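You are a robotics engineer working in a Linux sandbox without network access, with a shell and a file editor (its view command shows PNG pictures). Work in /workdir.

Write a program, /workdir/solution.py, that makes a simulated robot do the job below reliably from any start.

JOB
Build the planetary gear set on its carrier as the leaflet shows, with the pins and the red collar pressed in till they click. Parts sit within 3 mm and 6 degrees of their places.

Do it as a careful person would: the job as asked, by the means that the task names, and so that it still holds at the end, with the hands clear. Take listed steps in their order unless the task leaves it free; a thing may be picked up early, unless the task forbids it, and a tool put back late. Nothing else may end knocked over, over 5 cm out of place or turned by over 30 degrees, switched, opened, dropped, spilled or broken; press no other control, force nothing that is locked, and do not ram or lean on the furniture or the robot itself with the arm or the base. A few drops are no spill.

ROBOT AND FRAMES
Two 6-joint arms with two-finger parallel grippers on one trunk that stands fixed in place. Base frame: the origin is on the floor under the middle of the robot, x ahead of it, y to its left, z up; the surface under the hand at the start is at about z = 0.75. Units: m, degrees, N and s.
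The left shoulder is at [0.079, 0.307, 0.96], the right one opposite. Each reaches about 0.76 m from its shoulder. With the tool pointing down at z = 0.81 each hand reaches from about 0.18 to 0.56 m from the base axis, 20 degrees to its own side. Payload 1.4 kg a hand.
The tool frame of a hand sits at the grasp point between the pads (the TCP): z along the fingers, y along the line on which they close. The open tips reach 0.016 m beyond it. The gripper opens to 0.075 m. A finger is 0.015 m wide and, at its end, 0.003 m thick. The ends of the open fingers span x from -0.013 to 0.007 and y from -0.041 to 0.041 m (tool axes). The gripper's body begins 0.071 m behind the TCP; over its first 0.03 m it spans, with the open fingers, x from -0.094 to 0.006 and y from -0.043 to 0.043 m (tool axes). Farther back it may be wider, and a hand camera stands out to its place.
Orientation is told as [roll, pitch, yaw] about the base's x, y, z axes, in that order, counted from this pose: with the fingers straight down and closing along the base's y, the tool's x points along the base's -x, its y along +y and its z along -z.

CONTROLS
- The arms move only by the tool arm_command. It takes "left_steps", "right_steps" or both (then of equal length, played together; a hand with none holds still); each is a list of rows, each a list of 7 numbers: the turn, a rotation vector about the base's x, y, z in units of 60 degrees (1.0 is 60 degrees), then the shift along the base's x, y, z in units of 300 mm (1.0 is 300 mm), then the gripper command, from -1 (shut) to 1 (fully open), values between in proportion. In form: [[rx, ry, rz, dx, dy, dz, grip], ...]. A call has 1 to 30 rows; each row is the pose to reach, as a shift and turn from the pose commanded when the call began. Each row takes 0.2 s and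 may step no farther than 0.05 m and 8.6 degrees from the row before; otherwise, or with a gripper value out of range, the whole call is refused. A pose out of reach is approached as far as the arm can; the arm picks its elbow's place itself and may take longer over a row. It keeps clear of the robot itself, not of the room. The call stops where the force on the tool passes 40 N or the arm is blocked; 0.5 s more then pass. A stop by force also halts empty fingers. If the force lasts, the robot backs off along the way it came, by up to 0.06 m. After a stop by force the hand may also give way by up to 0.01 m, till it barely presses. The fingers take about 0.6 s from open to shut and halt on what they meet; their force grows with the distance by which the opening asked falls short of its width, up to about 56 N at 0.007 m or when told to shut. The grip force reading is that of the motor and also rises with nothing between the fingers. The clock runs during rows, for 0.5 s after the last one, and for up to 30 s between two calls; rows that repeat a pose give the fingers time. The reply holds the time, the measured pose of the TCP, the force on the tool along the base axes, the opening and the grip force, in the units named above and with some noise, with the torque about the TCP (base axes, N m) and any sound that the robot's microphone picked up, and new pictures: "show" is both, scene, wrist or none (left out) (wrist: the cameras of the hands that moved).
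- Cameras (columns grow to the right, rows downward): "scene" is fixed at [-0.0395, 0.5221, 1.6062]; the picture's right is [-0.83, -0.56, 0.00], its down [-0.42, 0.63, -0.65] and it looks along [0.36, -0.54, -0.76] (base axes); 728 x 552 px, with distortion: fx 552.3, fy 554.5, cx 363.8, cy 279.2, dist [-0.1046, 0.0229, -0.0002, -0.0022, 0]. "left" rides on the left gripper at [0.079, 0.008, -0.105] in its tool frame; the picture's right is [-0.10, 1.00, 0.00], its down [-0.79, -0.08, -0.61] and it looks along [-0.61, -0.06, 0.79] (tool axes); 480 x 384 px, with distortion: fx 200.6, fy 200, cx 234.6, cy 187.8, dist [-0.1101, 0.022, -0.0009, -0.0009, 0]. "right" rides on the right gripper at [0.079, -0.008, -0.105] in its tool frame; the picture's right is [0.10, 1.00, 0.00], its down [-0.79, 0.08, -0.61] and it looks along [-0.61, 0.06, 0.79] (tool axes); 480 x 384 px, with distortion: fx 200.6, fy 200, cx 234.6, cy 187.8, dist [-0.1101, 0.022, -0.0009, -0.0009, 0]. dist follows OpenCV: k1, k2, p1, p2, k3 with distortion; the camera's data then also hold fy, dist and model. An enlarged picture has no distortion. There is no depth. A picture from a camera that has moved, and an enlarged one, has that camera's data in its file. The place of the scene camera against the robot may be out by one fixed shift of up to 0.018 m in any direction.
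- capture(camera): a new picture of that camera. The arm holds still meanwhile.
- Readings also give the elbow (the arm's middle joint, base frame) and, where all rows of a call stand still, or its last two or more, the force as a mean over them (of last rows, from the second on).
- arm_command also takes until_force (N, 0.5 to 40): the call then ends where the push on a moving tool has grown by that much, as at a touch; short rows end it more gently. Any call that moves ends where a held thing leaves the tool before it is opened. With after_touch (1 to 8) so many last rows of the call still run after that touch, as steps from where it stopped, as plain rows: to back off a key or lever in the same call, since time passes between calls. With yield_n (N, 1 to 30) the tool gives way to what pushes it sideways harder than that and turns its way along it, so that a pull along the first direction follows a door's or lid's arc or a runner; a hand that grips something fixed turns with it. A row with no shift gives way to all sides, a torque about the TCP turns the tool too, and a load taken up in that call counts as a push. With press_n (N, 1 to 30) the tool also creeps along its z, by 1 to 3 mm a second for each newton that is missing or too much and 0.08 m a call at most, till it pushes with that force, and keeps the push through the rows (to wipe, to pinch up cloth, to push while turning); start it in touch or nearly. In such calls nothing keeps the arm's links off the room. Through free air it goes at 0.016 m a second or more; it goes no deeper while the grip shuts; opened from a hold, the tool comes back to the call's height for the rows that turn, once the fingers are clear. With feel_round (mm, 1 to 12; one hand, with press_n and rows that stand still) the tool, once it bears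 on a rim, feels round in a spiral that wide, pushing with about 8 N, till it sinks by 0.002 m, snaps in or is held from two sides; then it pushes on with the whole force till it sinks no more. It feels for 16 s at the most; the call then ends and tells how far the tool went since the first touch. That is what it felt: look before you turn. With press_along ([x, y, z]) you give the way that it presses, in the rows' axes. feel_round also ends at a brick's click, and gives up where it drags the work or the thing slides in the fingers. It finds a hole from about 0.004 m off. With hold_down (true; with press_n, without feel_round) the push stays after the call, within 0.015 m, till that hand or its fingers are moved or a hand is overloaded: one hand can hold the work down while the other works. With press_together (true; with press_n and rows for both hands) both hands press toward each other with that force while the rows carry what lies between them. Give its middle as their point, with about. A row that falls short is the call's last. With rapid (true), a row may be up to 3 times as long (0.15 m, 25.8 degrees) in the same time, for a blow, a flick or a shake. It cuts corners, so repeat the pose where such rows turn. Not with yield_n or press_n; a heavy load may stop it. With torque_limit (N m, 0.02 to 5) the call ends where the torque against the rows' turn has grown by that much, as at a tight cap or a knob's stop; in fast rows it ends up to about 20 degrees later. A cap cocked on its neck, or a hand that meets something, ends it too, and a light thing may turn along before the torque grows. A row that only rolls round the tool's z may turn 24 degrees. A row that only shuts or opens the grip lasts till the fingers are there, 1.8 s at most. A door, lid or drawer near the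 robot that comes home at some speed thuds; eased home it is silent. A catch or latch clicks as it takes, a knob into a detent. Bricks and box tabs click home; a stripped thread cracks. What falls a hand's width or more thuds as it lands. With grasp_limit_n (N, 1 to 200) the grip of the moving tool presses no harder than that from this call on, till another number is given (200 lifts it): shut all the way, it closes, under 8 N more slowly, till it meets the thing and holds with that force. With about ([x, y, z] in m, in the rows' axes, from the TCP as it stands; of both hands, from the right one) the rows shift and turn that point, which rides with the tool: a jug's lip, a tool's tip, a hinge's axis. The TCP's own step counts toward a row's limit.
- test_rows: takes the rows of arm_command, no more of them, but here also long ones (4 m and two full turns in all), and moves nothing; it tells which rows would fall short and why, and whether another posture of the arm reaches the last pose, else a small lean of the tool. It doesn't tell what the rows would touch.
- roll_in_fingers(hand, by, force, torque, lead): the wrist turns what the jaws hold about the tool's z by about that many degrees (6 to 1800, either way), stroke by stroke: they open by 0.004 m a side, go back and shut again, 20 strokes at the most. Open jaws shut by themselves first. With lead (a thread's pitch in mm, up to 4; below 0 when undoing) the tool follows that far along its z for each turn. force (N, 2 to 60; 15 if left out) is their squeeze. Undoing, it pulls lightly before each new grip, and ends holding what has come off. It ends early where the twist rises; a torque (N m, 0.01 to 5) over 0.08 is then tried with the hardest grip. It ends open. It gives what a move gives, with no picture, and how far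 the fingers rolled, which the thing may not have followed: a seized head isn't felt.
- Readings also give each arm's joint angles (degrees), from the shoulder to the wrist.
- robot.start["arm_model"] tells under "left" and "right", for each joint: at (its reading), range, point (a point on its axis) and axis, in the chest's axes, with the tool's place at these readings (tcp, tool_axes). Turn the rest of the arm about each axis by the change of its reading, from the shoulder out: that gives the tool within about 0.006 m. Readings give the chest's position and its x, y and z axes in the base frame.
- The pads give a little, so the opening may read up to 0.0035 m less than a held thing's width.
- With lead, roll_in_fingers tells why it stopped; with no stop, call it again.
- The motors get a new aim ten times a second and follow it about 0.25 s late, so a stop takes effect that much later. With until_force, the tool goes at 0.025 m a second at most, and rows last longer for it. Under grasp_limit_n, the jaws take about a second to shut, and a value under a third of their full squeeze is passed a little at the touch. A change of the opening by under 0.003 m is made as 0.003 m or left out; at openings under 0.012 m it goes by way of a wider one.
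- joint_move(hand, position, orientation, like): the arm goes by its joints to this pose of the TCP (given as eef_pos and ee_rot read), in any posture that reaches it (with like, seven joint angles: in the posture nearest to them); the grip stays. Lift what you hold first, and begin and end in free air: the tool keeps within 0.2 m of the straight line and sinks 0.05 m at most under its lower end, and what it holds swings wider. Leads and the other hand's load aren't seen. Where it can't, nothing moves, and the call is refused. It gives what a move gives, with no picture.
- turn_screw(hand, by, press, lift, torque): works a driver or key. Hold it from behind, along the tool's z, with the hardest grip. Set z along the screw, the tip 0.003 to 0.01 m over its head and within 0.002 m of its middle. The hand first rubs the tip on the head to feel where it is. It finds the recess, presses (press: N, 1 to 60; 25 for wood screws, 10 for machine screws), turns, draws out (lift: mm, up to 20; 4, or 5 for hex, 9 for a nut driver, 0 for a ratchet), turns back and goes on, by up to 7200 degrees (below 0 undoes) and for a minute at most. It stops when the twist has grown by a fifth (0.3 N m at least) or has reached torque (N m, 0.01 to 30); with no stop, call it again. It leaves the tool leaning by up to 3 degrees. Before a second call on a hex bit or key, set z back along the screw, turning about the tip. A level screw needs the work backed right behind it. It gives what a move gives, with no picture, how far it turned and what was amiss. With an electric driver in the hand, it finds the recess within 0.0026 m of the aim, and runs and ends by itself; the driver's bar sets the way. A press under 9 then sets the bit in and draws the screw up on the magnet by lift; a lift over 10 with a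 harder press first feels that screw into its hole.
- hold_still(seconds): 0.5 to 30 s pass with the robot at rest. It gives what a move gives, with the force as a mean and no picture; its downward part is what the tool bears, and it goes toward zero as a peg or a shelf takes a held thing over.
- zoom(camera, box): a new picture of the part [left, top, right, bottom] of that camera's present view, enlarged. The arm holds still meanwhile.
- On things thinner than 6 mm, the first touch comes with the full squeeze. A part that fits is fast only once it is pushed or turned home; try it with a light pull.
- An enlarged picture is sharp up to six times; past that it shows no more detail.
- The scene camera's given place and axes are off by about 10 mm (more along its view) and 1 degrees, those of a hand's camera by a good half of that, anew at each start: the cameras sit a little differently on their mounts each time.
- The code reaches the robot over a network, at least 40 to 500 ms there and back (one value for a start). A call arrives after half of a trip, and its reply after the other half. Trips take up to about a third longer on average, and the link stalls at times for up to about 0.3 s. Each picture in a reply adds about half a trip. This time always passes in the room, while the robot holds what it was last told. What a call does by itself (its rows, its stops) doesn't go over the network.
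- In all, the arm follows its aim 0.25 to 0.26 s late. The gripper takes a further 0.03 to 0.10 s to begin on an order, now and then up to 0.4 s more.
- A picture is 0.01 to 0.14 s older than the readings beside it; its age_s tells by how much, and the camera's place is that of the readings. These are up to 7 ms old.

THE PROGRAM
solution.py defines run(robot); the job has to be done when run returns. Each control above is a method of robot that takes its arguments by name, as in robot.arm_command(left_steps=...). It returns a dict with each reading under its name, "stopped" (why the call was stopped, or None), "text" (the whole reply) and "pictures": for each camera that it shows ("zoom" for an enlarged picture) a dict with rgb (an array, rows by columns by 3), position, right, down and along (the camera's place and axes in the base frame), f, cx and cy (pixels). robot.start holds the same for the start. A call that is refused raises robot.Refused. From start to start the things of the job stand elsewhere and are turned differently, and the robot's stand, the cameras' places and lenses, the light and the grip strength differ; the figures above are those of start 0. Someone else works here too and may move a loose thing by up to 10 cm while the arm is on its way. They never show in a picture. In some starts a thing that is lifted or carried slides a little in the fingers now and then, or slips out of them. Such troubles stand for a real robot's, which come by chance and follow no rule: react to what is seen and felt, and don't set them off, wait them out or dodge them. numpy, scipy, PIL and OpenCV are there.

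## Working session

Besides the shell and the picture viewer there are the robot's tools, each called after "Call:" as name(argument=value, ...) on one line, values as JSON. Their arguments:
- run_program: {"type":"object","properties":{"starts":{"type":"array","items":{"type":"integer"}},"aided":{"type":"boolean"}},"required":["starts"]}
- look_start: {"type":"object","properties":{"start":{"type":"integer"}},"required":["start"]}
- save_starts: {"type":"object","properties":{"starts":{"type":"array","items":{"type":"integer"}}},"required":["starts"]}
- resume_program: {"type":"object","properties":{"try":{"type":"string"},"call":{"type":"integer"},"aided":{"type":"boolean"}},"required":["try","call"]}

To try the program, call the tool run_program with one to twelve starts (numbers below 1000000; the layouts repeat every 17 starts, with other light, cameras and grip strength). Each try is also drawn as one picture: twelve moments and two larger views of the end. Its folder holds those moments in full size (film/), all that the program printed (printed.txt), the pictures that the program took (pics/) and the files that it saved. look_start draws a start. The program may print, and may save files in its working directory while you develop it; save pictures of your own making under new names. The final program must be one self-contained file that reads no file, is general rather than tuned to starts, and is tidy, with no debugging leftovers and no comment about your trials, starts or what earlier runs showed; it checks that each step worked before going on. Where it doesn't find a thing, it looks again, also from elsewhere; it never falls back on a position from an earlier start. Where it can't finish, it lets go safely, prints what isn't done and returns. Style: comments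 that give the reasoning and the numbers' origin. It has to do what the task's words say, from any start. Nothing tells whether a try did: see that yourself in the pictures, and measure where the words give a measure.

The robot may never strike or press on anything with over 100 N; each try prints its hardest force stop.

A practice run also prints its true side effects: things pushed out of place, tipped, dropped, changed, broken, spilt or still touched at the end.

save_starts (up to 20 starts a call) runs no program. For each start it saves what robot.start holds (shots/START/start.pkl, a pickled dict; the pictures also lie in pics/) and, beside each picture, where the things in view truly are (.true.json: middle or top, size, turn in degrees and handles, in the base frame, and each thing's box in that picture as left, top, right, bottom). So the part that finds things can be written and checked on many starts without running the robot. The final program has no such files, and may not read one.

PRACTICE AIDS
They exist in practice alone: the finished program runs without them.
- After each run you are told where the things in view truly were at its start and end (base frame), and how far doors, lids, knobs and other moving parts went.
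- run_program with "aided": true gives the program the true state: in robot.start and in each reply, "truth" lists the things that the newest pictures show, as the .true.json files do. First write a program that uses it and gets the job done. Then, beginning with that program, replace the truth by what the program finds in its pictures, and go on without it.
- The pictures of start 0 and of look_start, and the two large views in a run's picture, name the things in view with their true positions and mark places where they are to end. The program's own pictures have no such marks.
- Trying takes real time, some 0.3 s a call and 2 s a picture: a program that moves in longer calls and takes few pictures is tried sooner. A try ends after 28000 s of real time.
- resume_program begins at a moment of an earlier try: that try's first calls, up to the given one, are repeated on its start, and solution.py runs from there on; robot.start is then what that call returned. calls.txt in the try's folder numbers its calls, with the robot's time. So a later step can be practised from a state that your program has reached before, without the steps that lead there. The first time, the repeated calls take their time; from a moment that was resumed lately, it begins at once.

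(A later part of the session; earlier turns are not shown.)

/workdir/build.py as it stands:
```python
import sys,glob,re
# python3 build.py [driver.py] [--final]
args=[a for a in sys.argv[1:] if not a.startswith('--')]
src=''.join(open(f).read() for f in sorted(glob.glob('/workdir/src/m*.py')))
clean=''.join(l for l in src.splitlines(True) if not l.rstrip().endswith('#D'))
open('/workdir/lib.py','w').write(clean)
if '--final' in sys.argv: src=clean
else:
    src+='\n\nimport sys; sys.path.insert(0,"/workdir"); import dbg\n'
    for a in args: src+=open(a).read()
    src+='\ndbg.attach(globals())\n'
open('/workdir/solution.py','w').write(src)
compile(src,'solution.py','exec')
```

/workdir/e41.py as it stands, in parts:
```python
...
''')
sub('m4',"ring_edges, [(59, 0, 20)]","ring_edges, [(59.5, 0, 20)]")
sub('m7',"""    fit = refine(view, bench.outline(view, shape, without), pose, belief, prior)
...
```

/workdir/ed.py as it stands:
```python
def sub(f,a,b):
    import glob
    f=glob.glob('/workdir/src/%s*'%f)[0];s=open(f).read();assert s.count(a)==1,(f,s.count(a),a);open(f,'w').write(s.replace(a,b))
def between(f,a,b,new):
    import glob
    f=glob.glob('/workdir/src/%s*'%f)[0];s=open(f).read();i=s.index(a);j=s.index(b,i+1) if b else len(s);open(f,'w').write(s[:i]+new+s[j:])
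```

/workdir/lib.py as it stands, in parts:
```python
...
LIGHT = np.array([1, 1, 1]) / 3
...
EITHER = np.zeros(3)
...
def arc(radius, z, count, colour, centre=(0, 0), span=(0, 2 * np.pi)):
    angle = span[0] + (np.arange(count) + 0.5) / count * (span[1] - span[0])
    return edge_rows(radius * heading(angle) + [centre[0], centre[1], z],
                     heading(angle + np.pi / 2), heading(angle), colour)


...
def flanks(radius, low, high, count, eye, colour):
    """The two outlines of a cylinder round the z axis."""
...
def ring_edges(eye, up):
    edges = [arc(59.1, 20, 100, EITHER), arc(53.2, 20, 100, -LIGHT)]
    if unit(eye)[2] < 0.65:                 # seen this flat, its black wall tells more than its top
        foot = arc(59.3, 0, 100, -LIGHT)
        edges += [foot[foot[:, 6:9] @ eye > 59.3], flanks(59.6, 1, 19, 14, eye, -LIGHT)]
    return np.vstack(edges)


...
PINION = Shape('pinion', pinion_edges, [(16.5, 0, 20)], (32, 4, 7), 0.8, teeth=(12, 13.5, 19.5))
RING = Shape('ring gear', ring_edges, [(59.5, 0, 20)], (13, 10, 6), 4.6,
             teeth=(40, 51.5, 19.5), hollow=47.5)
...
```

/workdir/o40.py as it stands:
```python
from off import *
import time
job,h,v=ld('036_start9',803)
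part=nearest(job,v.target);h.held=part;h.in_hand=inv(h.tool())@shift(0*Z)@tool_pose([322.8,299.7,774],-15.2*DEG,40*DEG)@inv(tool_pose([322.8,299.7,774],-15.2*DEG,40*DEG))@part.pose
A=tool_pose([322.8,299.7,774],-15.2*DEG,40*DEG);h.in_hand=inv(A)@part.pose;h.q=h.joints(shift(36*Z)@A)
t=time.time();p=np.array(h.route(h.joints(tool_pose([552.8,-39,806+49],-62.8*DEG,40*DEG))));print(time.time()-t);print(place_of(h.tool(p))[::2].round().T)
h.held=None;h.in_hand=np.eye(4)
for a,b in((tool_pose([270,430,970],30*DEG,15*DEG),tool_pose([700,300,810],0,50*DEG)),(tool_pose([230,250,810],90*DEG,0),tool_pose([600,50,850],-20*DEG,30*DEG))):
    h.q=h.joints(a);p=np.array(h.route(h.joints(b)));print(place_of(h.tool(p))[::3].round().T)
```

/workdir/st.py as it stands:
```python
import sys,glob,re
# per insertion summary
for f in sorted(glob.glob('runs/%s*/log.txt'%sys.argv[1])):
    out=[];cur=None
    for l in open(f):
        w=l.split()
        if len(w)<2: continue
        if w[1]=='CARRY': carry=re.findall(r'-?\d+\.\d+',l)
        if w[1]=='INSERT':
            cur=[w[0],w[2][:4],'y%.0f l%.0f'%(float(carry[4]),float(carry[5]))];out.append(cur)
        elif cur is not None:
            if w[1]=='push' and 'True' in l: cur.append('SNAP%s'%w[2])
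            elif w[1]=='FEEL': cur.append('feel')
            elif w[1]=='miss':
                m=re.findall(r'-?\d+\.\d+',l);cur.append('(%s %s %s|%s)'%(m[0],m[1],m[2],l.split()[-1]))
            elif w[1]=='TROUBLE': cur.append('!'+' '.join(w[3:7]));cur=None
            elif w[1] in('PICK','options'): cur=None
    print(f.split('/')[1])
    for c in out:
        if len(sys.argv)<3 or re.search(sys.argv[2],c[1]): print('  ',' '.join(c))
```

```bash
cd /workdir && cat src/m6_worker.py
```

```text
# ------------------------------------------------------ moving over the bench

ASLANT = unit(Z + 0.62 * heading(np.arange(12) * np.pi / 6))    # sides that show heights


def grid(*axes):
    """All combinations of the values, as one flat array for each axis."""
    return [values.ravel() for values in np.meshgrid(*axes, indexing='ij')]


class Worker(Hand):
    """A hand that knows the bench and what it is holding."""

    def __init__(self, robot, side, bench):
        super().__init__(robot, side)
        self.bench = bench
        self.outward = np.sign(self.chain.base[1])

    def bearing(self, point):
        return np.arctan2(*(point - self.chain.base)[1::-1])

    def hull(self, opening=None):
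        points = hand_hull(self.gap if opening is None else opening, self.mount())
        if self.held:
            points = np.vstack([points, *Part(self.held.shape, self.in_hand).rims()])
        return points

    def raised(self, q, height):
        """Joint angles with the tool lifted to this height, as nearly as the arm can."""
        T = self.tool(q)
        T[..., 2, 3] = np.maximum(T[..., 2, 3], height)
        low = self.chain.low + 2 * DEG
        low[2] = 16 * DEG
        return np.clip(self.joints(T), low, self.chain.high - 2 * DEG)

    def route(self, end):
        """A path to these joint angles that stays 10 mm over everything in the way but goes no
        higher than need be, so that a part that is lost hasn't far to fall."""
        above, hull = self.bench.relief([self.held], margin=10), self.hull()
        line = np.linspace(self.q, end, int(abs(end - self.q).max() / (2 * DEG)) + 2)
        lowest = self.tool(line[[0, -1]])[:, 2, 3].min()
        heights = np.maximum(self.tool(line)[:, 2, 3], lowest)
        for _ in range(5):
            points = apply(self.tool(self.raised(line, heights)), hull)
            over_plate = np.where(off_plate(points) < 30, points[..., 2] - PLATE[2] - 20, 10)
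            lack = (10 - np.minimum(above(points), over_plate).min(1)).clip(0)
            # The arm cuts corners, so it rises early and comes down late; and only once.
            heights = np.maximum(heights, ndimage.maximum_filter1d((heights + lack) * (lack > 0), 7))
            heights = np.minimum(*(np.maximum.accumulate(heights[::k])[::k] for k in (1, -1)))
        return [*self.raised(line, heights.clip(max=lowest + 300)), end]

    def travel(self, goal):
        end = self.joints(goal)
        self.lead = np.zeros(6)
        self.follow(self.route(end))
        dbg.log('   travel', self.side, dbg.d6(goal, self.tool()), self.force)  #D
        # Friction alone leaves the arm up to 12 mm off its goal, or reads as several newtons.
        astray = norm(change(goal, self.tool())[:3]) > 12
        if self.stopped or (astray and norm(self.force + self.load * Z) > 8):
            near = norm((self.bench.spots - place_of(self.tool()))[..., :2]) < 130
            self.bench.clutter[near & (self.bench.clutter >= LOW)] += 40    # taller than thought
            raise Trouble('the %s hand met something on its way' % self.side)
        if astray or abs(self.q - end).max() > 2 * DEG:
            self.aim = self.command_for(self.q)     # the robot's command was not the one meant
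            self.follow([end])

    def reaches(self, goal):
        """Asks the robot whether, with the fingers as they are, it gets there clear of itself. The
        command may have to lead the tool by some millimetres, which is allowed for."""
        q = self.joints(shift([-3, 0, -5]) @ goal)
        path = [*np.linspace(self.raised(self.q, 950), self.raised(q, 950), 6), q]
        return 'would meet' not in self.robot.test_rows(**self.rows(path))['text']

    def park(self):
        goal = tool_pose([270, 430 * self.outward, 970], 30 * DEG * self.outward, 15 * DEG)
        if norm(place_of(goal) - place_of(self.tool())) > 40:
            self.travel(goal)

    def viewpoints(self, point, distance, sides=(Z,)):
        """Free poses from which the camera sees a point ahead of the fingers; first those that
        are near, and that look from one of these sides."""
        yaw, lean, side, stretch = grid(np.arange(-120, 121, 20) * DEG, np.arange(-10, 56, 8) * DEG,
                                        [-0.4, 0, 0.4], [1, 1.25, 1.6, 2])
        T = tool_pose(np.zeros(3), yaw + self.bearing(point), lean)
        # 0.45 up in the picture is midway between its upper border and the fingertips.
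        ray = unit(np.c_[side, np.full_like(side, -0.45), np.ones_like(side)])
        seen = apply(self.mount(), ray * (distance * stretch)[:, None])
        T[:, :3, 3] = point - np.einsum('nij,nj->ni', T[:, :3, :3], seen)
        eye = place_of(T @ self.mount())
        usable = (self.leeway(T) > 4 * DEG) & ~behind_plate(point - 15 * X, eye - 40 * X)
        T, eye, stretch, side = T[usable], eye[usable], stretch[usable], side[usable]
        above = self.bench.relief([self.held], margin=16)
        sight = point + np.linspace(0.25, 1, 8)[:, None] * (eye - point)[:, None]
        points = apply(T, self.hull())
        free = (above(points).min(1) > 20) & (off_plate(points).min(1) > 35)
        askew = np.arccos((unit(eye - point) @ np.transpose(sides)).max(1).clip(max=1))
        cost = (askew / (22 * DEG)) ** 2 + 5 * np.log(stretch)
        cost += abs(side) + norm(self.joints(T) - self.q) / 2 + 10 * (above(sight).min(1) < -10)
        return T[free][np.argsort(cost[free])]

    def face(self, point, distance, choice=0, sides=(Z,)):
        """Goes to where a point is seen well, if there is such a place. A higher choice looks
        from another side."""
        poses = self.viewpoints(point, distance, sides)[:60]
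        if len(poses):
            self.travel(spread_out(poses, self.joints(poses), choice + 1)[-1])
        return len(poses) > 0

    def inspect(self, point, radius, distance, choice=0, sides=(Z,)):
        return self.look(point, radius) if self.face(point, distance, choice, sides) else None


def spread_out(things, places, count):
    """The first thing, and then each time the one farthest from those already chosen."""
    chosen = [0]
    while len(chosen) < count:
        chosen.append(norm(places[:, None] - places[chosen]).min(1).argmax())
    return things[chosen]
```

```bash
cd /workdir && python3 - <<'E'
from ed import *
sub('m4',"arc(59.1, 20, 100, EITHER), arc(53.2, 20, 100, -LIGHT)","arc(58.2, 20, 100, EITHER), arc(52.8, 20, 100, -LIGHT)")
sub('m4',"foot = arc(59.3, 0, 100, -LIGHT)","foot = arc(58.3, 0, 100, -LIGHT)")
sub('m4',"foot[:, 6:9] @ eye > 59.3], flanks(59.6,","foot[:, 6:9] @ eye > 59], flanks(58.9,")
sub('m4',"[(59.5, 0, 20)]","[(59, 0, 20)]")
E
python3 build.py && time python3 o38b.py 032 036
```

```text
0 42
   v 0 mean [-0.15  0.38 -0.3   0.81] sd [1.18 0.46 0.47 0.13] max [5.92 1.45]
27 27
   v 0 mean [-0.54  0.42 -0.03  0.81] sd [0.71 0.58 0.36 0.11] max [3.87 1.22]
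37 66
   v 0 mean [-0.18 -0.07  0.02  0.73] sd [0.73 0.71 1.02 0.1 ] max [4.02 5.07]
real	0m18.105s
user	0m18.240s
sys	0m0.148s
```

```bash
cd /workdir && cat src/m5_bench.py && python3 o40.py
```

```text
# --------------------------------------------------------------------- bench

# Front, half width and top of the plate that the arms stand on, from where the robot stops short.
PLATE = np.array([168.0, 440.0, 846.0])
LOW, TRAY = 22.0, 6.0                       # height of racks and loose things; of the tray's plate
UNSEEN = 90.0                               # height allowed for where no picture reaches
TALL, SLOPE = 290.0, 2.3                    # the leaflet's stand: its height, and rise over run


def off_plate(points):
    return (abs(points) - PLATE).max(-1)


def behind_plate(points, eye):
    """Which points on the bench the robot's plate hides from an eye above it."""
    share = (PLATE[2] - points[..., 2:]) / np.maximum(eye[..., 2:] - points[..., 2:], 1)
    crossing = points + share.clip(0, 1) * (eye - points)
    return ((np.minimum(crossing[..., 0], points[..., 0] + 25) < PLATE[0])
            & (abs(crossing[..., 1]) < PLATE[1]))


def disc(radius):
    return cv2.getStructuringElement(cv2.MORPH_ELLIPSE, (2 * radius + 1,) * 2)


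def regions(view):
    """Splits a picture at its edges. Gives a picture of how blue each pixel is, and for each large
    region its mask and how mottled it is; both in logarithms, which exposure leaves alone."""
    log = np.log(cv2.GaussianBlur(view.rgb, (0, 0), 1.3) + 20)
    slope = norm(np.dstack([cv2.Sobel(log, -1, 1, 0), cv2.Sobel(log, -1, 0, 1)])) / 8
    labels, _ = ndimage.label(ndimage.binary_opening(slope < 0.04, iterations=2))
    core = labels * (ndimage.distance_transform_edt(labels > 0) > 8)
    grey = log.mean(-1)
    band = abs(cv2.GaussianBlur(grey, (0, 0), 2) - cv2.GaussianBlur(grey, (0, 0), 4))
    large = np.flatnonzero(np.bincount(core.ravel())[1:] > 400) + 1
    return log[..., 2] - log[..., 0], [(labels == k, np.median(band[core == k])) for k in large]


class Bench:
    """The parts that are known, and a map of the heights of everything else."""
    CELL = 2.0

    def __init__(self):
        x, y = np.meshgrid(np.arange(-100, 1000, self.CELL), np.arange(-720, 780, self.CELL),
                           indexing='ij')
        self.spots = np.dstack([x, y, np.full_like(x, TABLE)])
        self.parts = []
        self.failures = []                  # tool poses in which a grasp has failed
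        # Until the bench has been seen, all of it counts as crowded, and its back as tall.
        self.clutter = np.clip((x - 490) * SLOPE, 70, TALL).astype(np.float32)
        self.back = self.clutter > 70
        self.bare = np.zeros(x.shape, bool)
        self.paper = np.zeros(x.shape, bool)
        self.seen = np.zeros(x.shape, bool)

    def of_kind(self, shape):
        return [part for part in self.parts if part.shape is shape]

    def cells(self, points):
        index = np.rint((points[..., :2] - self.spots[0, 0, :2]) / self.CELL).astype(int)
        return tuple(np.moveaxis(index.clip(0, np.array(self.bare.shape) - 1), -1, 0))

    def footprint(self, points):
        mask = np.zeros(self.bare.shape, np.uint8)
        corners = np.stack(self.cells(points)[::-1], -1).astype(np.int32)
        return cv2.fillConvexPoly(mask, cv2.convexHull(corners), 1) > 0

    def take_in(self, views):
        """Marks what the pictures of one camera show as bare mat and as paper. The mat is mottled
        (0.0035 and more) and paper is not (under 0.002); floor and wood are mottled too, but
        less blue by 0.2 and more."""
        split = [regions(view) for view in views]
        tint = np.percentile(np.concatenate([blue[mask] for blue, found in split
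                                             for mask, mottle in found if mottle > 0.0028]), 85)
        for view, (blue, found) in zip(views, split):
            kinds = np.ones(blue.shape, np.uint8)
            for mask, mottle in found:
                if mottle < 0.0022 and view.rgb[mask].mean() > 90:
                    kinds[mask] = 2
                elif mottle > 0.0028 and abs(np.median(blue[mask]) - tint) < 0.09:
                    kinds[mask & (abs(blue - tint) < 0.17)] = 3
            pixels = view.pixels(self.spots).astype(np.float32)
            kinds = cv2.remap(kinds, pixels, None, cv2.INTER_NEAREST)
            self.seen |= kinds > 0
            self.paper |= kinds == 2
            self.bare |= kinds == 3

    def map_clutter(self):
        """Whatever no picture shows as bare, and is no known part, stands on the bench. Sheets of
        paper, which stand behind the work, lean back from their near edge."""
        taken = ~self.bare
        for part in self.parts:
            if part.shape not in (BEARING, STAR):       # these two lie on a tray, which stays
                mask = self.footprint(np.vstack(part.rims())).astype(np.uint8)
                taken &= cv2.dilate(mask, disc(5)) == 0
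        taken = cv2.morphologyEx(taken.astype(np.uint8), cv2.MORPH_OPEN, disc(3))
        taken = (cv2.dilate(taken, disc(7)) > 0) & ~self.bare   # a part may lie against a rack
        sheets = self.paper & taken & (self.spots[..., 0] > self.of_kind(CARRIER)[0].middle[0])
        sheets = cv2.morphologyEx(sheets.astype(np.uint8), cv2.MORPH_CLOSE, disc(6))
        sheets = cv2.morphologyEx(sheets, cv2.MORPH_OPEN, disc(12))
        sheets = cv2.morphologyEx(sheets, cv2.MORPH_CLOSE, np.ones((1, 75), np.uint8))  # drawings
        sheets = (cv2.dilate(sheets, disc(7)) > 0) & taken
        sheets |= ~self.seen & self.back
        sheets = ndimage.binary_propagation(sheets, np.outer([0, 1, 1], [0, 1, 0]), taken)
        # The near edge is taken over a width of 120 mm, since a stand's sides are upright.
        behind = np.cumsum(ndimage.maximum_filter1d(sheets, 61), 0) * self.CELL
        self.clutter = np.where(sheets, (behind * SLOPE).clip(LOW, TALL), taken * LOW)
        self.clutter[~self.seen] = self.clutter[~self.seen].clip(UNSEEN)
        self.clutter = self.clutter.astype(np.float32)
        for part in self.parts:
            if part.shape in (BEARING, STAR):
                near = norm(self.spots - part.middle) < part.shape.radius + 45
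                self.clutter[near & (self.clutter == LOW)] = TRAY

    def rails(self, part):
        """The way that the two rails under the bearing run, if this is the bearing and on the tray:
        along the line to the star plate. They are longer than the bearing is wide."""
        if part.shape is BEARING and part.middle[2] > TABLE + TRAY - 1:
            for star in self.of_kind(STAR):
                return unit(star.middle - part.middle)
        return np.zeros(3)

    def relief(self, without=(), margin=2):
        """A function that tells how far points are above whatever lies within margin of them."""
        height = self.clutter + np.float32(TABLE)
        for part in self.parts:
            if part not in without:
                for rim in part.rims():
                    mask = self.footprint(rim)
                    if part.shape.hollow:
                        inner = part.shape.hollow / part.shape.radius
                        mask &= ~self.footprint(part.middle + inner * (rim - part.middle))
                    height[mask] = np.maximum(height[mask], rim[:, 2].max())
        height = cv2.dilate(height, disc(int(margin / self.CELL)))
        return lambda points: points[..., 2] - height[self.cells(points)]

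    def crowding(self, part):
        """A function that gives, for sets of points, the cost of being in or close to anything but
        this part. Shadows make things look up to 18 mm wider on the map, so a set that only
        reaches into the outskirts of one may well be free."""
        bare, *grown = (self.relief([part], margin) for margin in (0, 2, 6, 12))
        inland = ndimage.distance_transform_edt(bare(self.spots) < -1) * self.CELL

        def cost(points):
            sunk = [(-above(points) - 2).clip(0) for above in grown]
            deep = np.minimum(inland[self.cells(points)], 1.5 * sunk[0])
            return np.max([deep, *sunk], -1).T @ [3, 1, 0.2, 0.06]
        return cost

    def hidden(self, view, points, without):
        hidden = view.behind_fingers(points) | behind_plate(points, view.eye)
        hidden |= ~view.inside(view.pixels(points))
        for part in self.parts:
            if part not in without and len(points) and norm(part.middle - points[0]) < 220:
                hidden |= part.hides(points, view.eye)
        return hidden

    def outline(self, view, shape, without=()):
        """A function that gives the edges of a shape which this view would show at a pose."""
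        def visible(pose):
            edges = shape.seen_from(view.eye, pose)
            return edges[~self.hidden(view, apply(pose, edges[:, :3]), without)]
        return visible

    def teeth(self, view, shape, pose, without=()):
        """Gives how clearly a gear's teeth show, from 0 to 1, and its pose turned so that one of
        them points along x. Their ends are brighter than the gaps, which makes a wave."""
        count, radius, z = shape.teeth
        angle = np.arange(count * 8) * np.pi / (4 * count)
        points = apply(pose, radius * heading(angle) + z * Z)
        grey = np.log(view.sample(view.pixels(points)).mean(-1) + 20)
        wave = grey - ndimage.uniform_filter1d(grey, 8, mode='wrap')
        wave *= ~ndimage.maximum_filter1d(self.hidden(view, points, without), 8, mode='wrap')
        phase = wave @ np.exp(1j * count * angle)
        clarity = abs(phase) / np.sqrt((wave @ wave + 0.05) * max(np.count_nonzero(wave), 32) / 2)
        return clarity, pose @ spin(2, np.angle(phase) / count)
0.02233266830444336
[[323. 339. 354. 369. 384. 399. 413. 427. 440. 453. 465. 477. 488. 498. 507. 516. 524. 531. 538. 543. 548. 551. 554. 556. 557. 557. 556. 554. 553.]
 [300. 294. 288. 281. 274. 266. 257. 247. 237. 226. 215. 203. 190. 177. 164. 150. 136. 121. 106.  91.  76.  61.  45.  30.  14.  -1. -16. -32. -39.]
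 [859. 859. 859. 859. 859. 859. 859. 859. 859. 859. 859. 859. 859. 859. 859. 860. 862. 862. 863. 863. 863. 863. 862. 861. 860. 859. 858. 856. 855.]]
[[270. 311. 353. 396. 438. 480. 521. 560. 596. 629. 659. 685. 700.]
 [430. 439. 444. 446. 443. 437. 426. 412. 394. 372. 347. 320. 300.]
 [970. 967. 962. 954. 945. 933. 919. 904. 886. 867. 847. 825. 810.]]
[[230. 255. 280. 305. 329. 352. 375. 397. 419. 439. 459. 478. 496. 512. 528. 542. 556. 568. 578. 588. 595. 600.]
 [250. 246. 240. 235. 228. 221. 213. 204. 195. 186. 175. 165. 154. 142. 131. 119. 107.  95.  82.  70.  58.  50.]
 [868. 868. 867. 867. 867. 867. 867. 867. 867. 867. 867. 867. 867. 867. 866. 865. 863. 861. 858. 855. 852. 850.]]
```

Call:
run_program(starts=[20,9,5,7,15,11], aided=true)

```text
start 20: the program ran to its end; ended at 2265 s after 1294 calls; force stops 0; side effects: none; picture: runs/037_start20/film.png
truly, at the start (base frame, m): needle thrust bearing middle [0.455, -0.038, 0.764], turned -90.0 degrees; centre gear middle [0.482, -0.24, 0.761], turned 109.0 degrees; planet pinion middle [0.482, -0.145, 0.76], turned -86.0 degrees; planet pinion middle [0.564, 0.153, 0.76], turned -134.0 degrees; planet pinion middle [0.592, 0.412, 0.76], turned 5.0 degrees; planet pinion middle [0.761, 0.317, 0.76], turned 169.0 degrees; ring gear middle [0.639, -0.211, 0.76], turned -6.0 degrees; star plate middle [0.455, 0.056, 0.764], turned -45.0 degrees; pinion pin middle [0.399, 0.218, 0.756], turned -161.0 degrees; pinion pin middle [0.588, 0.29, 0.756], turned 32.0 degrees; pinion pin middle [0.54, -0.123, 0.756], turned -137.0 degrees; pinion pin middle [0.471, 0.394, 0.756], turned 89.0 degrees; lock collar middle [0.507, -0.311, 0.756], turned 117.0 degrees; bore plug middle [0.46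, 0.454, 0.76], turned -90.0 degrees; bore plug middle [0.46, 0.506, 0.76], turned -90.0 degrees; bore plug middle [0.46, 0.558, 0.76], turned -90.0 degrees
truly, at the end (base frame, m): needle thrust bearing middle [0.611, 0.02, 0.784], turned -158.0 degrees; centre gear middle [0.611, 0.02, 0.797], turned 108.0 degrees; planet pinion middle [0.611, -0.015, 0.792], turned -51.0 degrees; planet pinion middle [0.576, 0.019, 0.792], turned -112.0 degrees; planet pinion middle [0.61, 0.055, 0.792], turned -53.0 degrees; planet pinion middle [0.646, 0.02, 0.792], turned 97.0 degrees; ring gear middle [0.611, 0.02, 0.792], turned -6.0 degrees; star plate middle [0.611, 0.02, 0.804], turned -90.0 degrees; pinion pin middle [0.646, 0.02, 0.792], turned 40.0 degrees; pinion pin middle [0.61, 0.055, 0.792], turned 68.0 degrees; pinion pin middle [0.611, -0.015, 0.792], turned -107.0 degrees; pinion pin middle [0.576, 0.02, 0.792], turned 45.0 degrees; lock collar middle [0.61, 0.02, 0.814], turned 82.0 degrees; bore plug middle [0.46, 0.454, 0.76], turned -90.0 degrees; bore plug middle [0.46, 0.506, 0.76], turned -90.0 degrees; bore plug middle [0.46, 0.558, 0.76], turned -90.0 degrees
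The gear set is built.

start 9: the program ran to its end; ended at 1702 s after 948 calls; force stops 0; side effects: none; picture: runs/037_start9/film.png
truly, at the start (base frame, m): needle thrust bearing middle [0.394, -0.147, 0.764], turned -95.0 degrees; centre gear middle [0.444, -0.313, 0.761], turned 164.0 degrees; planet pinion middle [0.51, 0.016, 0.76], turned 98.0 degrees; planet pinion middle [0.364, 0.073, 0.76], turned -1.0 degrees; planet pinion middle [0.362, 0.276, 0.76], turned 34.0 degrees; planet pinion middle [0.571, 0.059, 0.76], turned 35.0 degrees; ring gear middle [0.574, -0.348, 0.76], turned -93.0 degrees; star plate middle [0.405, -0.044, 0.764], turned -45.0 degrees; pinion pin middle [0.742, 0.137, 0.756], turned -46.0 degrees; pinion pin middle [0.591, 0.19, 0.756], turned 164.0 degrees; pinion pin middle [0.357, 0.168, 0.756], turned 119.0 degrees; pinion pin middle [0.395, -0.219, 0.756], turned 86.0 degrees; lock collar middle [0.595, -0.208, 0.756], turned -170.0 degrees; bore plug middle [0.41, 0.406, 0.76], turned -90.0 degrees; bore plug middle [0.41, 0.458, 0.76], turned -90.0 degrees; bore plug middle [0.41, 0.354, 0.76], turned -90.0 degrees
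truly, at the end (base frame, m): needle thrust bearing middle [0.56, -0.08, 0.784], turned -119.0 degrees; centre gear middle [0.56, -0.08, 0.797], turned -157.0 degrees; planet pinion middle [0.525, -0.08, 0.792], turned 59.0 degrees; planet pinion middle [0.56, -0.115, 0.792], turned 88.0 degrees; planet pinion middle [0.56, -0.045, 0.792], turned 30.0 degrees; planet pinion middle [0.595, -0.08, 0.792], turned -3.0 degrees; ring gear middle [0.56, -0.081, 0.792], turned -64.0 degrees; star plate middle [0.561, -0.08, 0.804], turned 0.0 degrees; pinion pin middle [0.56, -0.045, 0.792], turned -167.0 degrees; pinion pin middle [0.525, -0.08, 0.792], turned 57.0 degrees; pinion pin middle [0.56, -0.115, 0.792], turned 48.0 degrees; pinion pin middle [0.595, -0.08, 0.792], turned -1.0 degrees; lock collar middle [0.56, -0.08, 0.814], turned -154.0 degrees; bore plug middle [0.41, 0.406, 0.76], turned -90.0 degrees; bore plug middle [0.41, 0.458, 0.76], turned -90.0 degrees; bore plug middle [0.41, 0.354, 0.76], turned -90.0 degrees
The gear set is built.

start 5: the program ran to its end; ended at 2102 s after 1019 calls; force stops 0; side effects: none; picture: runs/037_start5/film.png
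truly, at the start (base frame, m): needle thrust bearing middle [0.415, 0.005, 0.764], turned -87.0 degrees; centre gear middle [0.411, -0.209, 0.761], turned -42.0 degrees; planet pinion middle [0.572, 0.335, 0.76], turned -104.0 degrees; planet pinion middle [0.561, 0.23, 0.76], turned -80.0 degrees; planet pinion middle [0.502, 0.288, 0.76], turned 112.0 degrees; planet pinion middle [0.38, 0.264, 0.76], turned 17.0 degrees; ring gear middle [0.555, -0.201, 0.76], turned -145.0 degrees; star plate middle [0.405, 0.106, 0.764], turned -45.0 degrees; pinion pin middle [0.767, 0.296, 0.756], turned 158.0 degrees; pinion pin middle [0.556, 0.461, 0.756], turned -51.0 degrees; pinion pin middle [0.471, 0.367, 0.756], turned 133.0 degrees; pinion pin middle [0.354, 0.351, 0.756], turned -177.0 degrees; lock collar middle [0.485, -0.068, 0.756], turned 123.0 degrees; planet carrier middle [0.56, 0.07, 0.786], turned -90.0 degrees; bore plug middle [0.41, 0.504, 0.76], turned -90.0 degrees; bore plug middle [0.41, 0.556, 0.76], turned -90.0 degrees
truly, at the end (base frame, m): needle thrust bearing middle [0.56, 0.07, 0.784], turned -59.0 degrees; centre gear middle [0.56, 0.069, 0.797], turned -23.0 degrees; planet pinion middle [0.525, 0.07, 0.792], turned -122.0 degrees; planet pinion middle [0.56, 0.104, 0.792], turned -150.0 degrees; planet pinion middle [0.595, 0.069, 0.792], turned 89.0 degrees; planet pinion middle [0.56, 0.034, 0.792], turned -63.0 degrees; ring gear middle [0.56, 0.07, 0.792], turned -145.0 degrees; star plate middle [0.56, 0.07, 0.804], turned -91.0 degrees; pinion pin middle [0.595, 0.069, 0.792], turned 152.0 degrees; pinion pin middle [0.525, 0.07, 0.792], turned 99.0 degrees; pinion pin middle [0.56, 0.034, 0.792], turned 0.0 degrees; pinion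 pin middle [0.56, 0.104, 0.792], turned 143.0 degrees; lock collar middle [0.56, 0.07, 0.814], turned 146.0 degrees; bore plug middle [0.41, 0.504, 0.76], turned -90.0 degrees; bore plug middle [0.41, 0.556, 0.76], turned -90.0 degrees; bore plug middle [0.41, 0.608, 0.76], turned -90.0 degrees
The gear set is built.

start 7: the program ran to its end; ended at 1963 s after 1027 calls; force stops 0; side effects: none; picture: runs/037_start7/film.png
truly, at the start (base frame, m): needle thrust bearing middle [0.405, -0.138, 0.764], turned -90.0 degrees; centre gear middle [0.376, -0.296, 0.761], turned -125.0 degrees; planet pinion middle [0.515, 0.2, 0.76], turned 66.0 degrees; planet pinion middle [0.524, 0.303, 0.76], turned 59.0 degrees; planet pinion middle [0.629, 0.149, 0.76], turned -63.0 degrees; planet pinion middle [0.369, 0.25, 0.76], turned -108.0 degrees; ring gear middle [0.619, -0.387, 0.76], turned -176.0 degrees; star plate middle [0.405, -0.044, 0.764], turned -45.0 degrees; pinion pin middle [0.386, 0.152, 0.756], turned -123.0 degrees; pinion pin middle [0.64, -0.178, 0.756], turned 0.0 degrees; pinion pin middle [0.364, 0.084, 0.756], turned -171.0 degrees; pinion pin middle [0.44, -0.267, 0.756], turned 66.0 degrees; lock collar middle [0.565, -0.225, 0.756], turned 35.0 degrees; bore plug middle [0.41, 0.406, 0.76], turned -90.0 degrees; bore plug middle [0.41, 0.458, 0.76], turned -90.0 degrees; bore plug middle [0.41, 0.354, 0.76], turned -90.0 degrees
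truly, at the end (base frame, m): needle thrust bearing middle [0.56, -0.08, 0.784], turned -122.0 degrees; centre gear middle [0.56, -0.08, 0.797], turned -67.0 degrees; planet pinion middle [0.56, -0.045, 0.792], turned 30.0 degrees; planet pinion middle [0.525, -0.08, 0.792], turned 87.0 degrees; planet pinion middle [0.56, -0.115, 0.792], turned -31.0 degrees; planet pinion middle [0.595, -0.08, 0.792], turned -151.0 degrees; ring gear middle [0.56, -0.08, 0.792], turned -162.0 degrees; star plate middle [0.56, -0.08, 0.804], turned 0.0 degrees; pinion pin middle [0.56, -0.045, 0.792], turned 30.0 degrees; pinion pin middle [0.56, -0.115, 0.792], turned -72.0 degrees; pinion pin middle [0.525, -0.08, 0.792], turned 50.0 degrees; pinion pin middle [0.595, -0.08, 0.792], turned -135.0 degrees; lock collar middle [0.56, -0.08, 0.814], turned 47.0 degrees; bore plug middle [0.41, 0.406, 0.76], turned -90.0 degrees; bore plug middle [0.41, 0.458, 0.76], turned -90.0 degrees; bore plug middle [0.41, 0.354, 0.76], turned -90.0 degrees
The gear set is built.

start 15: the program ran to its end; ended at 1479 s after 913 calls; force stops 0; side effects: none; picture: runs/037_start15/film.png
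truly, at the start (base frame, m): needle thrust bearing middle [0.355, 0.012, 0.764], turned -90.0 degrees; centre gear middle [0.371, -0.179, 0.761], turned -34.0 degrees; planet pinion middle [0.571, 0.355, 0.76], turned -93.0 degrees; planet pinion middle [0.483, 0.351, 0.76], turned 6.0 degrees; planet pinion middle [0.532, 0.221, 0.76], turned -108.0 degrees; planet pinion middle [0.308, 0.406, 0.76], turned 0.0 degrees; ring gear middle [0.521, -0.163, 0.76], turned 88.0 degrees; star plate middle [0.355, 0.106, 0.764], turned -45.0 degrees; pinion pin middle [0.422, 0.372, 0.756], turned -52.0 degrees; pinion pin middle [0.338, 0.287, 0.756], turned 131.0 degrees; pinion pin middle [0.509, 0.286, 0.756], turned -79.0 degrees; pinion pin middle [0.439, -0.034, 0.756], turned -50.0 degrees; lock collar middle [0.425, -0.244, 0.756], turned -93.0 degrees; bore plug middle [0.36, 0.504, 0.76], turned -90.0 degrees; bore plug middle [0.36, 0.556, 0.76], turned -90.0 degrees; bore plug middle [0.36, 0.608, 0.76], turned -90.0 degrees
truly, at the end (base frame, m): needle thrust bearing middle [0.51, 0.07, 0.784], turned -59.0 degrees; centre gear middle [0.51, 0.07, 0.797], turned -45.0 degrees; planet pinion middle [0.509, 0.105, 0.792], turned -179.0 degrees; planet pinion middle [0.474, 0.07, 0.792], turned -1.0 degrees; planet pinion middle [0.544, 0.07, 0.792], turned -91.0 degrees; planet pinion middle [0.51, 0.035, 0.792], turned -153.0 degrees; ring gear middle [0.509, 0.07, 0.792], turned 99.0 degrees; star plate middle [0.51, 0.07, 0.804], turned -90.0 degrees; pinion pin middle [0.545, 0.07, 0.792], turned 138.0 degrees; pinion pin middle [0.51, 0.105, 0.792], turned 22.0 degrees; pinion pin middle [0.474, 0.07, 0.792], turned -6.0 degrees; pinion pin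 middle [0.51, 0.035, 0.792], turned -101.0 degrees; lock collar middle [0.51, 0.07, 0.814], turned -56.0 degrees; bore plug middle [0.36, 0.504, 0.76], turned -90.0 degrees; bore plug middle [0.36, 0.556, 0.76], turned -90.0 degrees; bore plug middle [0.36, 0.608, 0.76], turned -90.0 degrees
The gear set is built.

start 11: the program ran to its end; ended at 1762 s after 936 calls; force stops 0; side effects: none; picture: runs/037_start11/film.png
truly, at the start (base frame, m): needle thrust bearing middle [0.305, -0.088, 0.764], turned -90.0 degrees; centre gear middle [0.49, -0.207, 0.761], turned -8.0 degrees; planet pinion middle [0.386, 0.259, 0.76], turned 162.0 degrees; planet pinion middle [0.609, 0.287, 0.76], turned -110.0 degrees; planet pinion middle [0.351, 0.327, 0.76], turned 72.0 degrees; planet pinion middle [0.249, 0.168, 0.76], turned -99.0 degrees; ring gear middle [0.455, -0.33, 0.76], turned -43.0 degrees; star plate middle [0.305, 0.006, 0.764], turned -45.0 degrees; pinion pin middle [0.449, 0.089, 0.756], turned 58.0 degrees; pinion pin middle [0.535, 0.078, 0.756], turned 169.0 degrees; pinion pin middle [0.442, 0.158, 0.756], turned 116.0 degrees; pinion pin middle [0.554, -0.08, 0.756], turned -60.0 degrees; lock collar middle [0.309, -0.32, 0.756], turned 63.0 degrees; bore plug middle [0.31, 0.404, 0.76], turned -90.0 degrees; bore plug middle [0.31, 0.456, 0.76], turned -90.0 degrees; bore plug middle [0.31, 0.508, 0.76], turned -90.0 degrees
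truly, at the end (base frame, m): needle thrust bearing middle [0.46, -0.03, 0.784], turned -61.0 degrees; centre gear middle [0.46, -0.03, 0.797], turned 46.0 degrees; planet pinion middle [0.425, -0.03, 0.792], turned 178.0 degrees; planet pinion middle [0.46, 0.005, 0.792], turned 148.0 degrees; planet pinion middle [0.495, -0.03, 0.792], turned 88.0 degrees; planet pinion middle [0.46, -0.065, 0.792], turned -32.0 degrees; ring gear middle [0.46, -0.03, 0.792], turned 8.0 degrees; star plate middle [0.46, -0.03, 0.804], turned -90.0 degrees; pinion pin middle [0.495, -0.03, 0.792], turned 172.0 degrees; pinion pin middle [0.425, -0.03, 0.792], turned 78.0 degrees; pinion pin middle [0.46, 0.005, 0.793], turned 32.0 degrees; pinion pin middle [0.46, -0.065, 0.792], turned -5.0 degrees; lock collar middle [0.46, -0.03, 0.814], turned 142.0 degrees; bore plug middle [0.31, 0.404, 0.76], turned -90.0 degrees; bore plug middle [0.31, 0.456, 0.76], turned -90.0 degrees; bore plug middle [0.31, 0.508, 0.76], turned -90.0 degrees
The gear set is built.
```

```bash
cd /workdir && cp -r src src_bak6 && python3 st.py 037 | cut -c1-170 | head -100; for r in runs/037*; do echo $r; grep -h -E 'TROUBLE|STOPPED|FOUND' $r/log.txt | cut -c1-160; done
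```

```text
037_start11
   163 pin y-23 l20 SNAP12 (-0.9 0.3 0.7|1)
   241 pin y-68 l20 SNAP12 (-0.3 0.7 1.6|1)
   322 pin y-8 l25 SNAP12 (-1.1 0.4 0.6|2)
   436 pin y68 l25 SNAP12 (-0.2 -0.3 0.0|1)
   480 bear y-52 l25 (-1.0 0.9 3.1|0)
   531 cent y56 l15 (-0.2 -0.3 13.4|0)
   579 pini y-2 l20 (-0.4 -1.4 30.0|0) feel (2.0 -2.2 30.4|5)
   599 pini y-2 l20 (-3.0 -0.0 2.2|0)
   651 pini y-92 l25 (-0.2 0.9 0.9|1)
   725 pini y-3 l25 (-1.1 -0.9 27.8|1) feel (0.9 -0.3 0.2|2)
   772 pini y88 l10 (0.0 -0.3 0.4|1)
   823 ring y40 l26 (0.9 0.2 0.4|1)
   869 star y45 l20 (0.2 -0.1 -0.4|1)
   911 coll y38 l20 SNAP20 (-0.7 -1.0 0.5|0)
037_start15
   203 pin y-22 l20 SNAP12 (-0.9 0.3 0.6|0)
   281 pin y-22 l25 SNAP12 (-1.0 0.5 0.7|1)
   362 pin y-67 l20 SNAP12 (0.0 0.7 0.6|1)
   440 pin y-82 l20 SNAP12 (-0.1 0.6 0.7|1)
   481 bear y-52 l25 (-0.5 0.5 3.0|1)
   532 cent y-56 l25 (0.1 -0.1 4.3|0)
   582 pini y-1 l20 (-0.7 0.1 0.5|0)
   639 pini y-89 l25 (0.0 1.1 0.9|0)
   693 pini y1 l25 (0.4 0.1 0.0|0)
   745 pini y-90 l30 (0.4 0.4 0.9|1)
   799 ring y41 l30 (-0.3 -0.1 0.6|0)
   847 star y-45 l25 (-0.1 -0.1 -0.1|1)
   890 coll y38 l35 SNAP8 (-0.8 -0.7 -0.1|0)
037_start20
   216 pin y-24 l30 SNAP12 (-1.0 0.3 0.5|2)
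   367 pin y-38 l40 SNAP12 (-0.3 0.2 0.2|1)
   446 pin y7 l40 (1.4 1.7 9.1|1)
   465 pin y7 l41 SNAP12 (-2.9 -0.4 1.4|1)
   617 pin y-24 l46 (4.6 -3.5 9.4|1)
   639 pin y-9 l46 (0.6 -1.2 2.3|2)
   665 pin y-53 l46 SNAP12 (-3.0 -1.5 -4.7|1)
   747 bear y-53 l40 (0.4 -0.1 24.6|0) feel (-0.5 0.1 7.4|2)
   832 cent y34 l40 (-0.0 0.3 12.9|1)
   883 pini y1 l35 (-1.0 -0.1 0.7|2)
   936 pini y-60 l40 (-0.5 1.6 1.1|0)
   990 pini y61 l40 (1.1 0.8 27.0|1) feel (1.1 0.3 18.2|1) feel (0.0 -0.4 10.3|2) feel (0.1 -0.5 0.7|1)
   1099 pini y0 l45 (-1.2 -3.0 3.0|1)
   1154 ring y31 l40 (0.6 1.1 19.3|1) feel (1.7 0.7 4.5|0) feel (3.1 0.8 -3.9|0)
   1202 star y-46 l40 (4.2 0.1 7.9|1)
   1220 star y-46 l40 (0.9 0.2 5.2|1) feel (1.2 -0.2 -0.7|0)
   1267 coll y36 l40 SNAP23 (-0.5 -0.1 -0.4|0)
037_start5
   215 pin y-23 l30 SNAP12 (-0.0 -0.1 0.1|1)
   327 pin y-8 l30 SNAP12 (-0.5 -0.2 0.2|0)
   405 pin y-8 l30 SNAP12 (-1.6 0.2 1.1|2)
   516 pin y7 l30 SNAP16 (0.1 -0.1 -0.3|0)
   561 bear y-53 l25 (-0.7 0.1 2.9|0)
   647 cent y34 l35 (0.0 -0.2 11.4|2)
   698 pini y-0 l25 (-0.5 -0.0 0.3|0)
   749 pini y-0 l36 (-0.4 -0.1 0.2|0)
   801 pini y-90 l30 (-0.1 0.0 0.5|0)
   852 pini y-91 l40 (0.2 0.9 0.8|1)
   906 ring y31 l40 (0.8 0.0 12.5|1)
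   950 star y-45 l26 (-0.3 0.2 -0.4|0)
   993 coll y-23 l30 SNAP23 (-0.1 0.2 -0.1|0)
037_start7
   214 pin y8 l25 SNAP12 (-0.2 -0.1 0.4|0)
   329 pin y8 l25 SNAP16 (-0.5 -0.0 0.4|0)
   447 pin y8 l30 SNAP16 (-0.9 0.1 0.3|1)
   527 pin y-7 l30 SNAP12 (-0.1 -0.0 0.1|1)
   569 bear y53 l25 (-0.3 -0.7 3.4|0)
   618 cent y56 l20 (-0.1 -0.8 0.0|0)
   673 pini y-1 l40 (-1.7 -0.1 0.6|0)
   725 pini y-63 l40 (-0.3 0.4 1.0|0)
   780 pini y-2 l40 (-0.5 0.7 26.5|1) feel (0.1 0.4 15.0|1) feel (-0.7 0.1 0.6|1)
   870 pini y87 l35 (-0.2 -0.4 0.3|1)
   922 ring y31 l30 (0.7 0.4 7.7|1)
   965 star y45 l25 (0.6 -0.1 0.3|1)
   1007 coll y23 l25 SNAP8 (-0.5 -0.5 0.1|0)
037_start9
   167 pin y22 l30 SNAP16 (-0.5 -0.2 0.1|1)
   248 pin y7 l30 SNAP16 (-0.2 -0.0 0.4|0)
   369 pin y8 l30 SNAP16 (-1.1 -0.2 0.6|2)
   481 pin y-7 l25 SNAP16 (-0.7 0.1 0.8|1)
   523 bear y52 l25 (-0.0 -1.2 8.6|1)
   570 cent y33 l20 (-0.4 -0.8 0.1|0)
   624 pini y-3 l25 (-0.7 -0.2 0.4|0)
   675 pini y88 l25 (-0.1 -0.3 0.4|1)
   727 pini y-3 l35 (-0.4 0.0 0.4|1)
   779 pini y-63 l40 (0.8 -0.6 26.8|1) feel (-0.1 0.4 11.5|1) feel (-0.5 0.2 1.2|2)
   832 ring y31 l30 (5.8 -0.4 -1.9|1)
   878 star y45 l25 (0.5 0.0 -0.6|1)
   922 coll y22 l25 SNAP23 (0.2 -0.9 0.3|0)
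runs/037_start11
 701 STOPPED  9 (left hand): the held thing left the tool
 701 TROUBLE the pinion slipped out of the fingers
 704 FOUND pinion [347.2 310.3 760.3] planet pinion [358.0 306.0 760.0] yaw 146.0 tilt 0
 740 STOPPED  3 (left hand): it sank and bears again, or is held from two sides
runs/037_start15
 614 TROUBLE the pinion is not where it was
 617 FOUND pinion [614.3 266.2 760.3] planet pinion [603.0 263.0 760.0] yaw -106.0 tilt 0
runs/037_start20
 660 STOPPED  10 (left hand): the arm was blocked (hand on something outside)
 766 STOPPED  3 (left hand): it sank and bears again, or is held from two sides
1007 STOPPED  3 (right hand): it sank and bears again, or is held from two sides
1010 STOPPED  3 (right hand): it sank and bears again, or is held from two sides
1013 STOPPED  3 (right hand): it sank and bears again, or is held from two sides
1043 TROUBLE the fingers missed the pinion
1169 STOPPED  3 (right hand): it sank and bears again, or is held from two sides
1237 STOPPED  3 (left hand): it sank and bears again, or is held from two sides
runs/037_start5
 154 STOPPED  6 (left hand): the held thing left the tool
 154 TROUBLE the pin slipped out of the fingers
 158 FOUND pin [503.0 202.2 755.1] pinion pin [504.0 202.0 756.0] yaw 87.0 tilt 90
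runs/037_start7
 109 TROUBLE the fingers could not get down to the pin
 154 TROUBLE the pin does not show between the fingers
 357 TROUBLE the pin does not show between the fingers
 795 STOPPED  3 (right hand): it sank and bears again, or is held from two sides
 798 STOPPED  3 (right hand): it sank and bears again, or is held from two sides
runs/037_start9
 107 TROUBLE the pin does not show between the fingers
 274 TROUBLE the pin is not where it was
 279 FOUND pin [335.4 -203.8 755.6] pinion pin [340.0 -202.0 756.0] yaw 17.0 tilt 90
 795 STOPPED  3 (left hand): it sank and bears again, or is held from two sides
 798 STOPPED  3 (left hand): it sank and bears again, or is held from two sides
```

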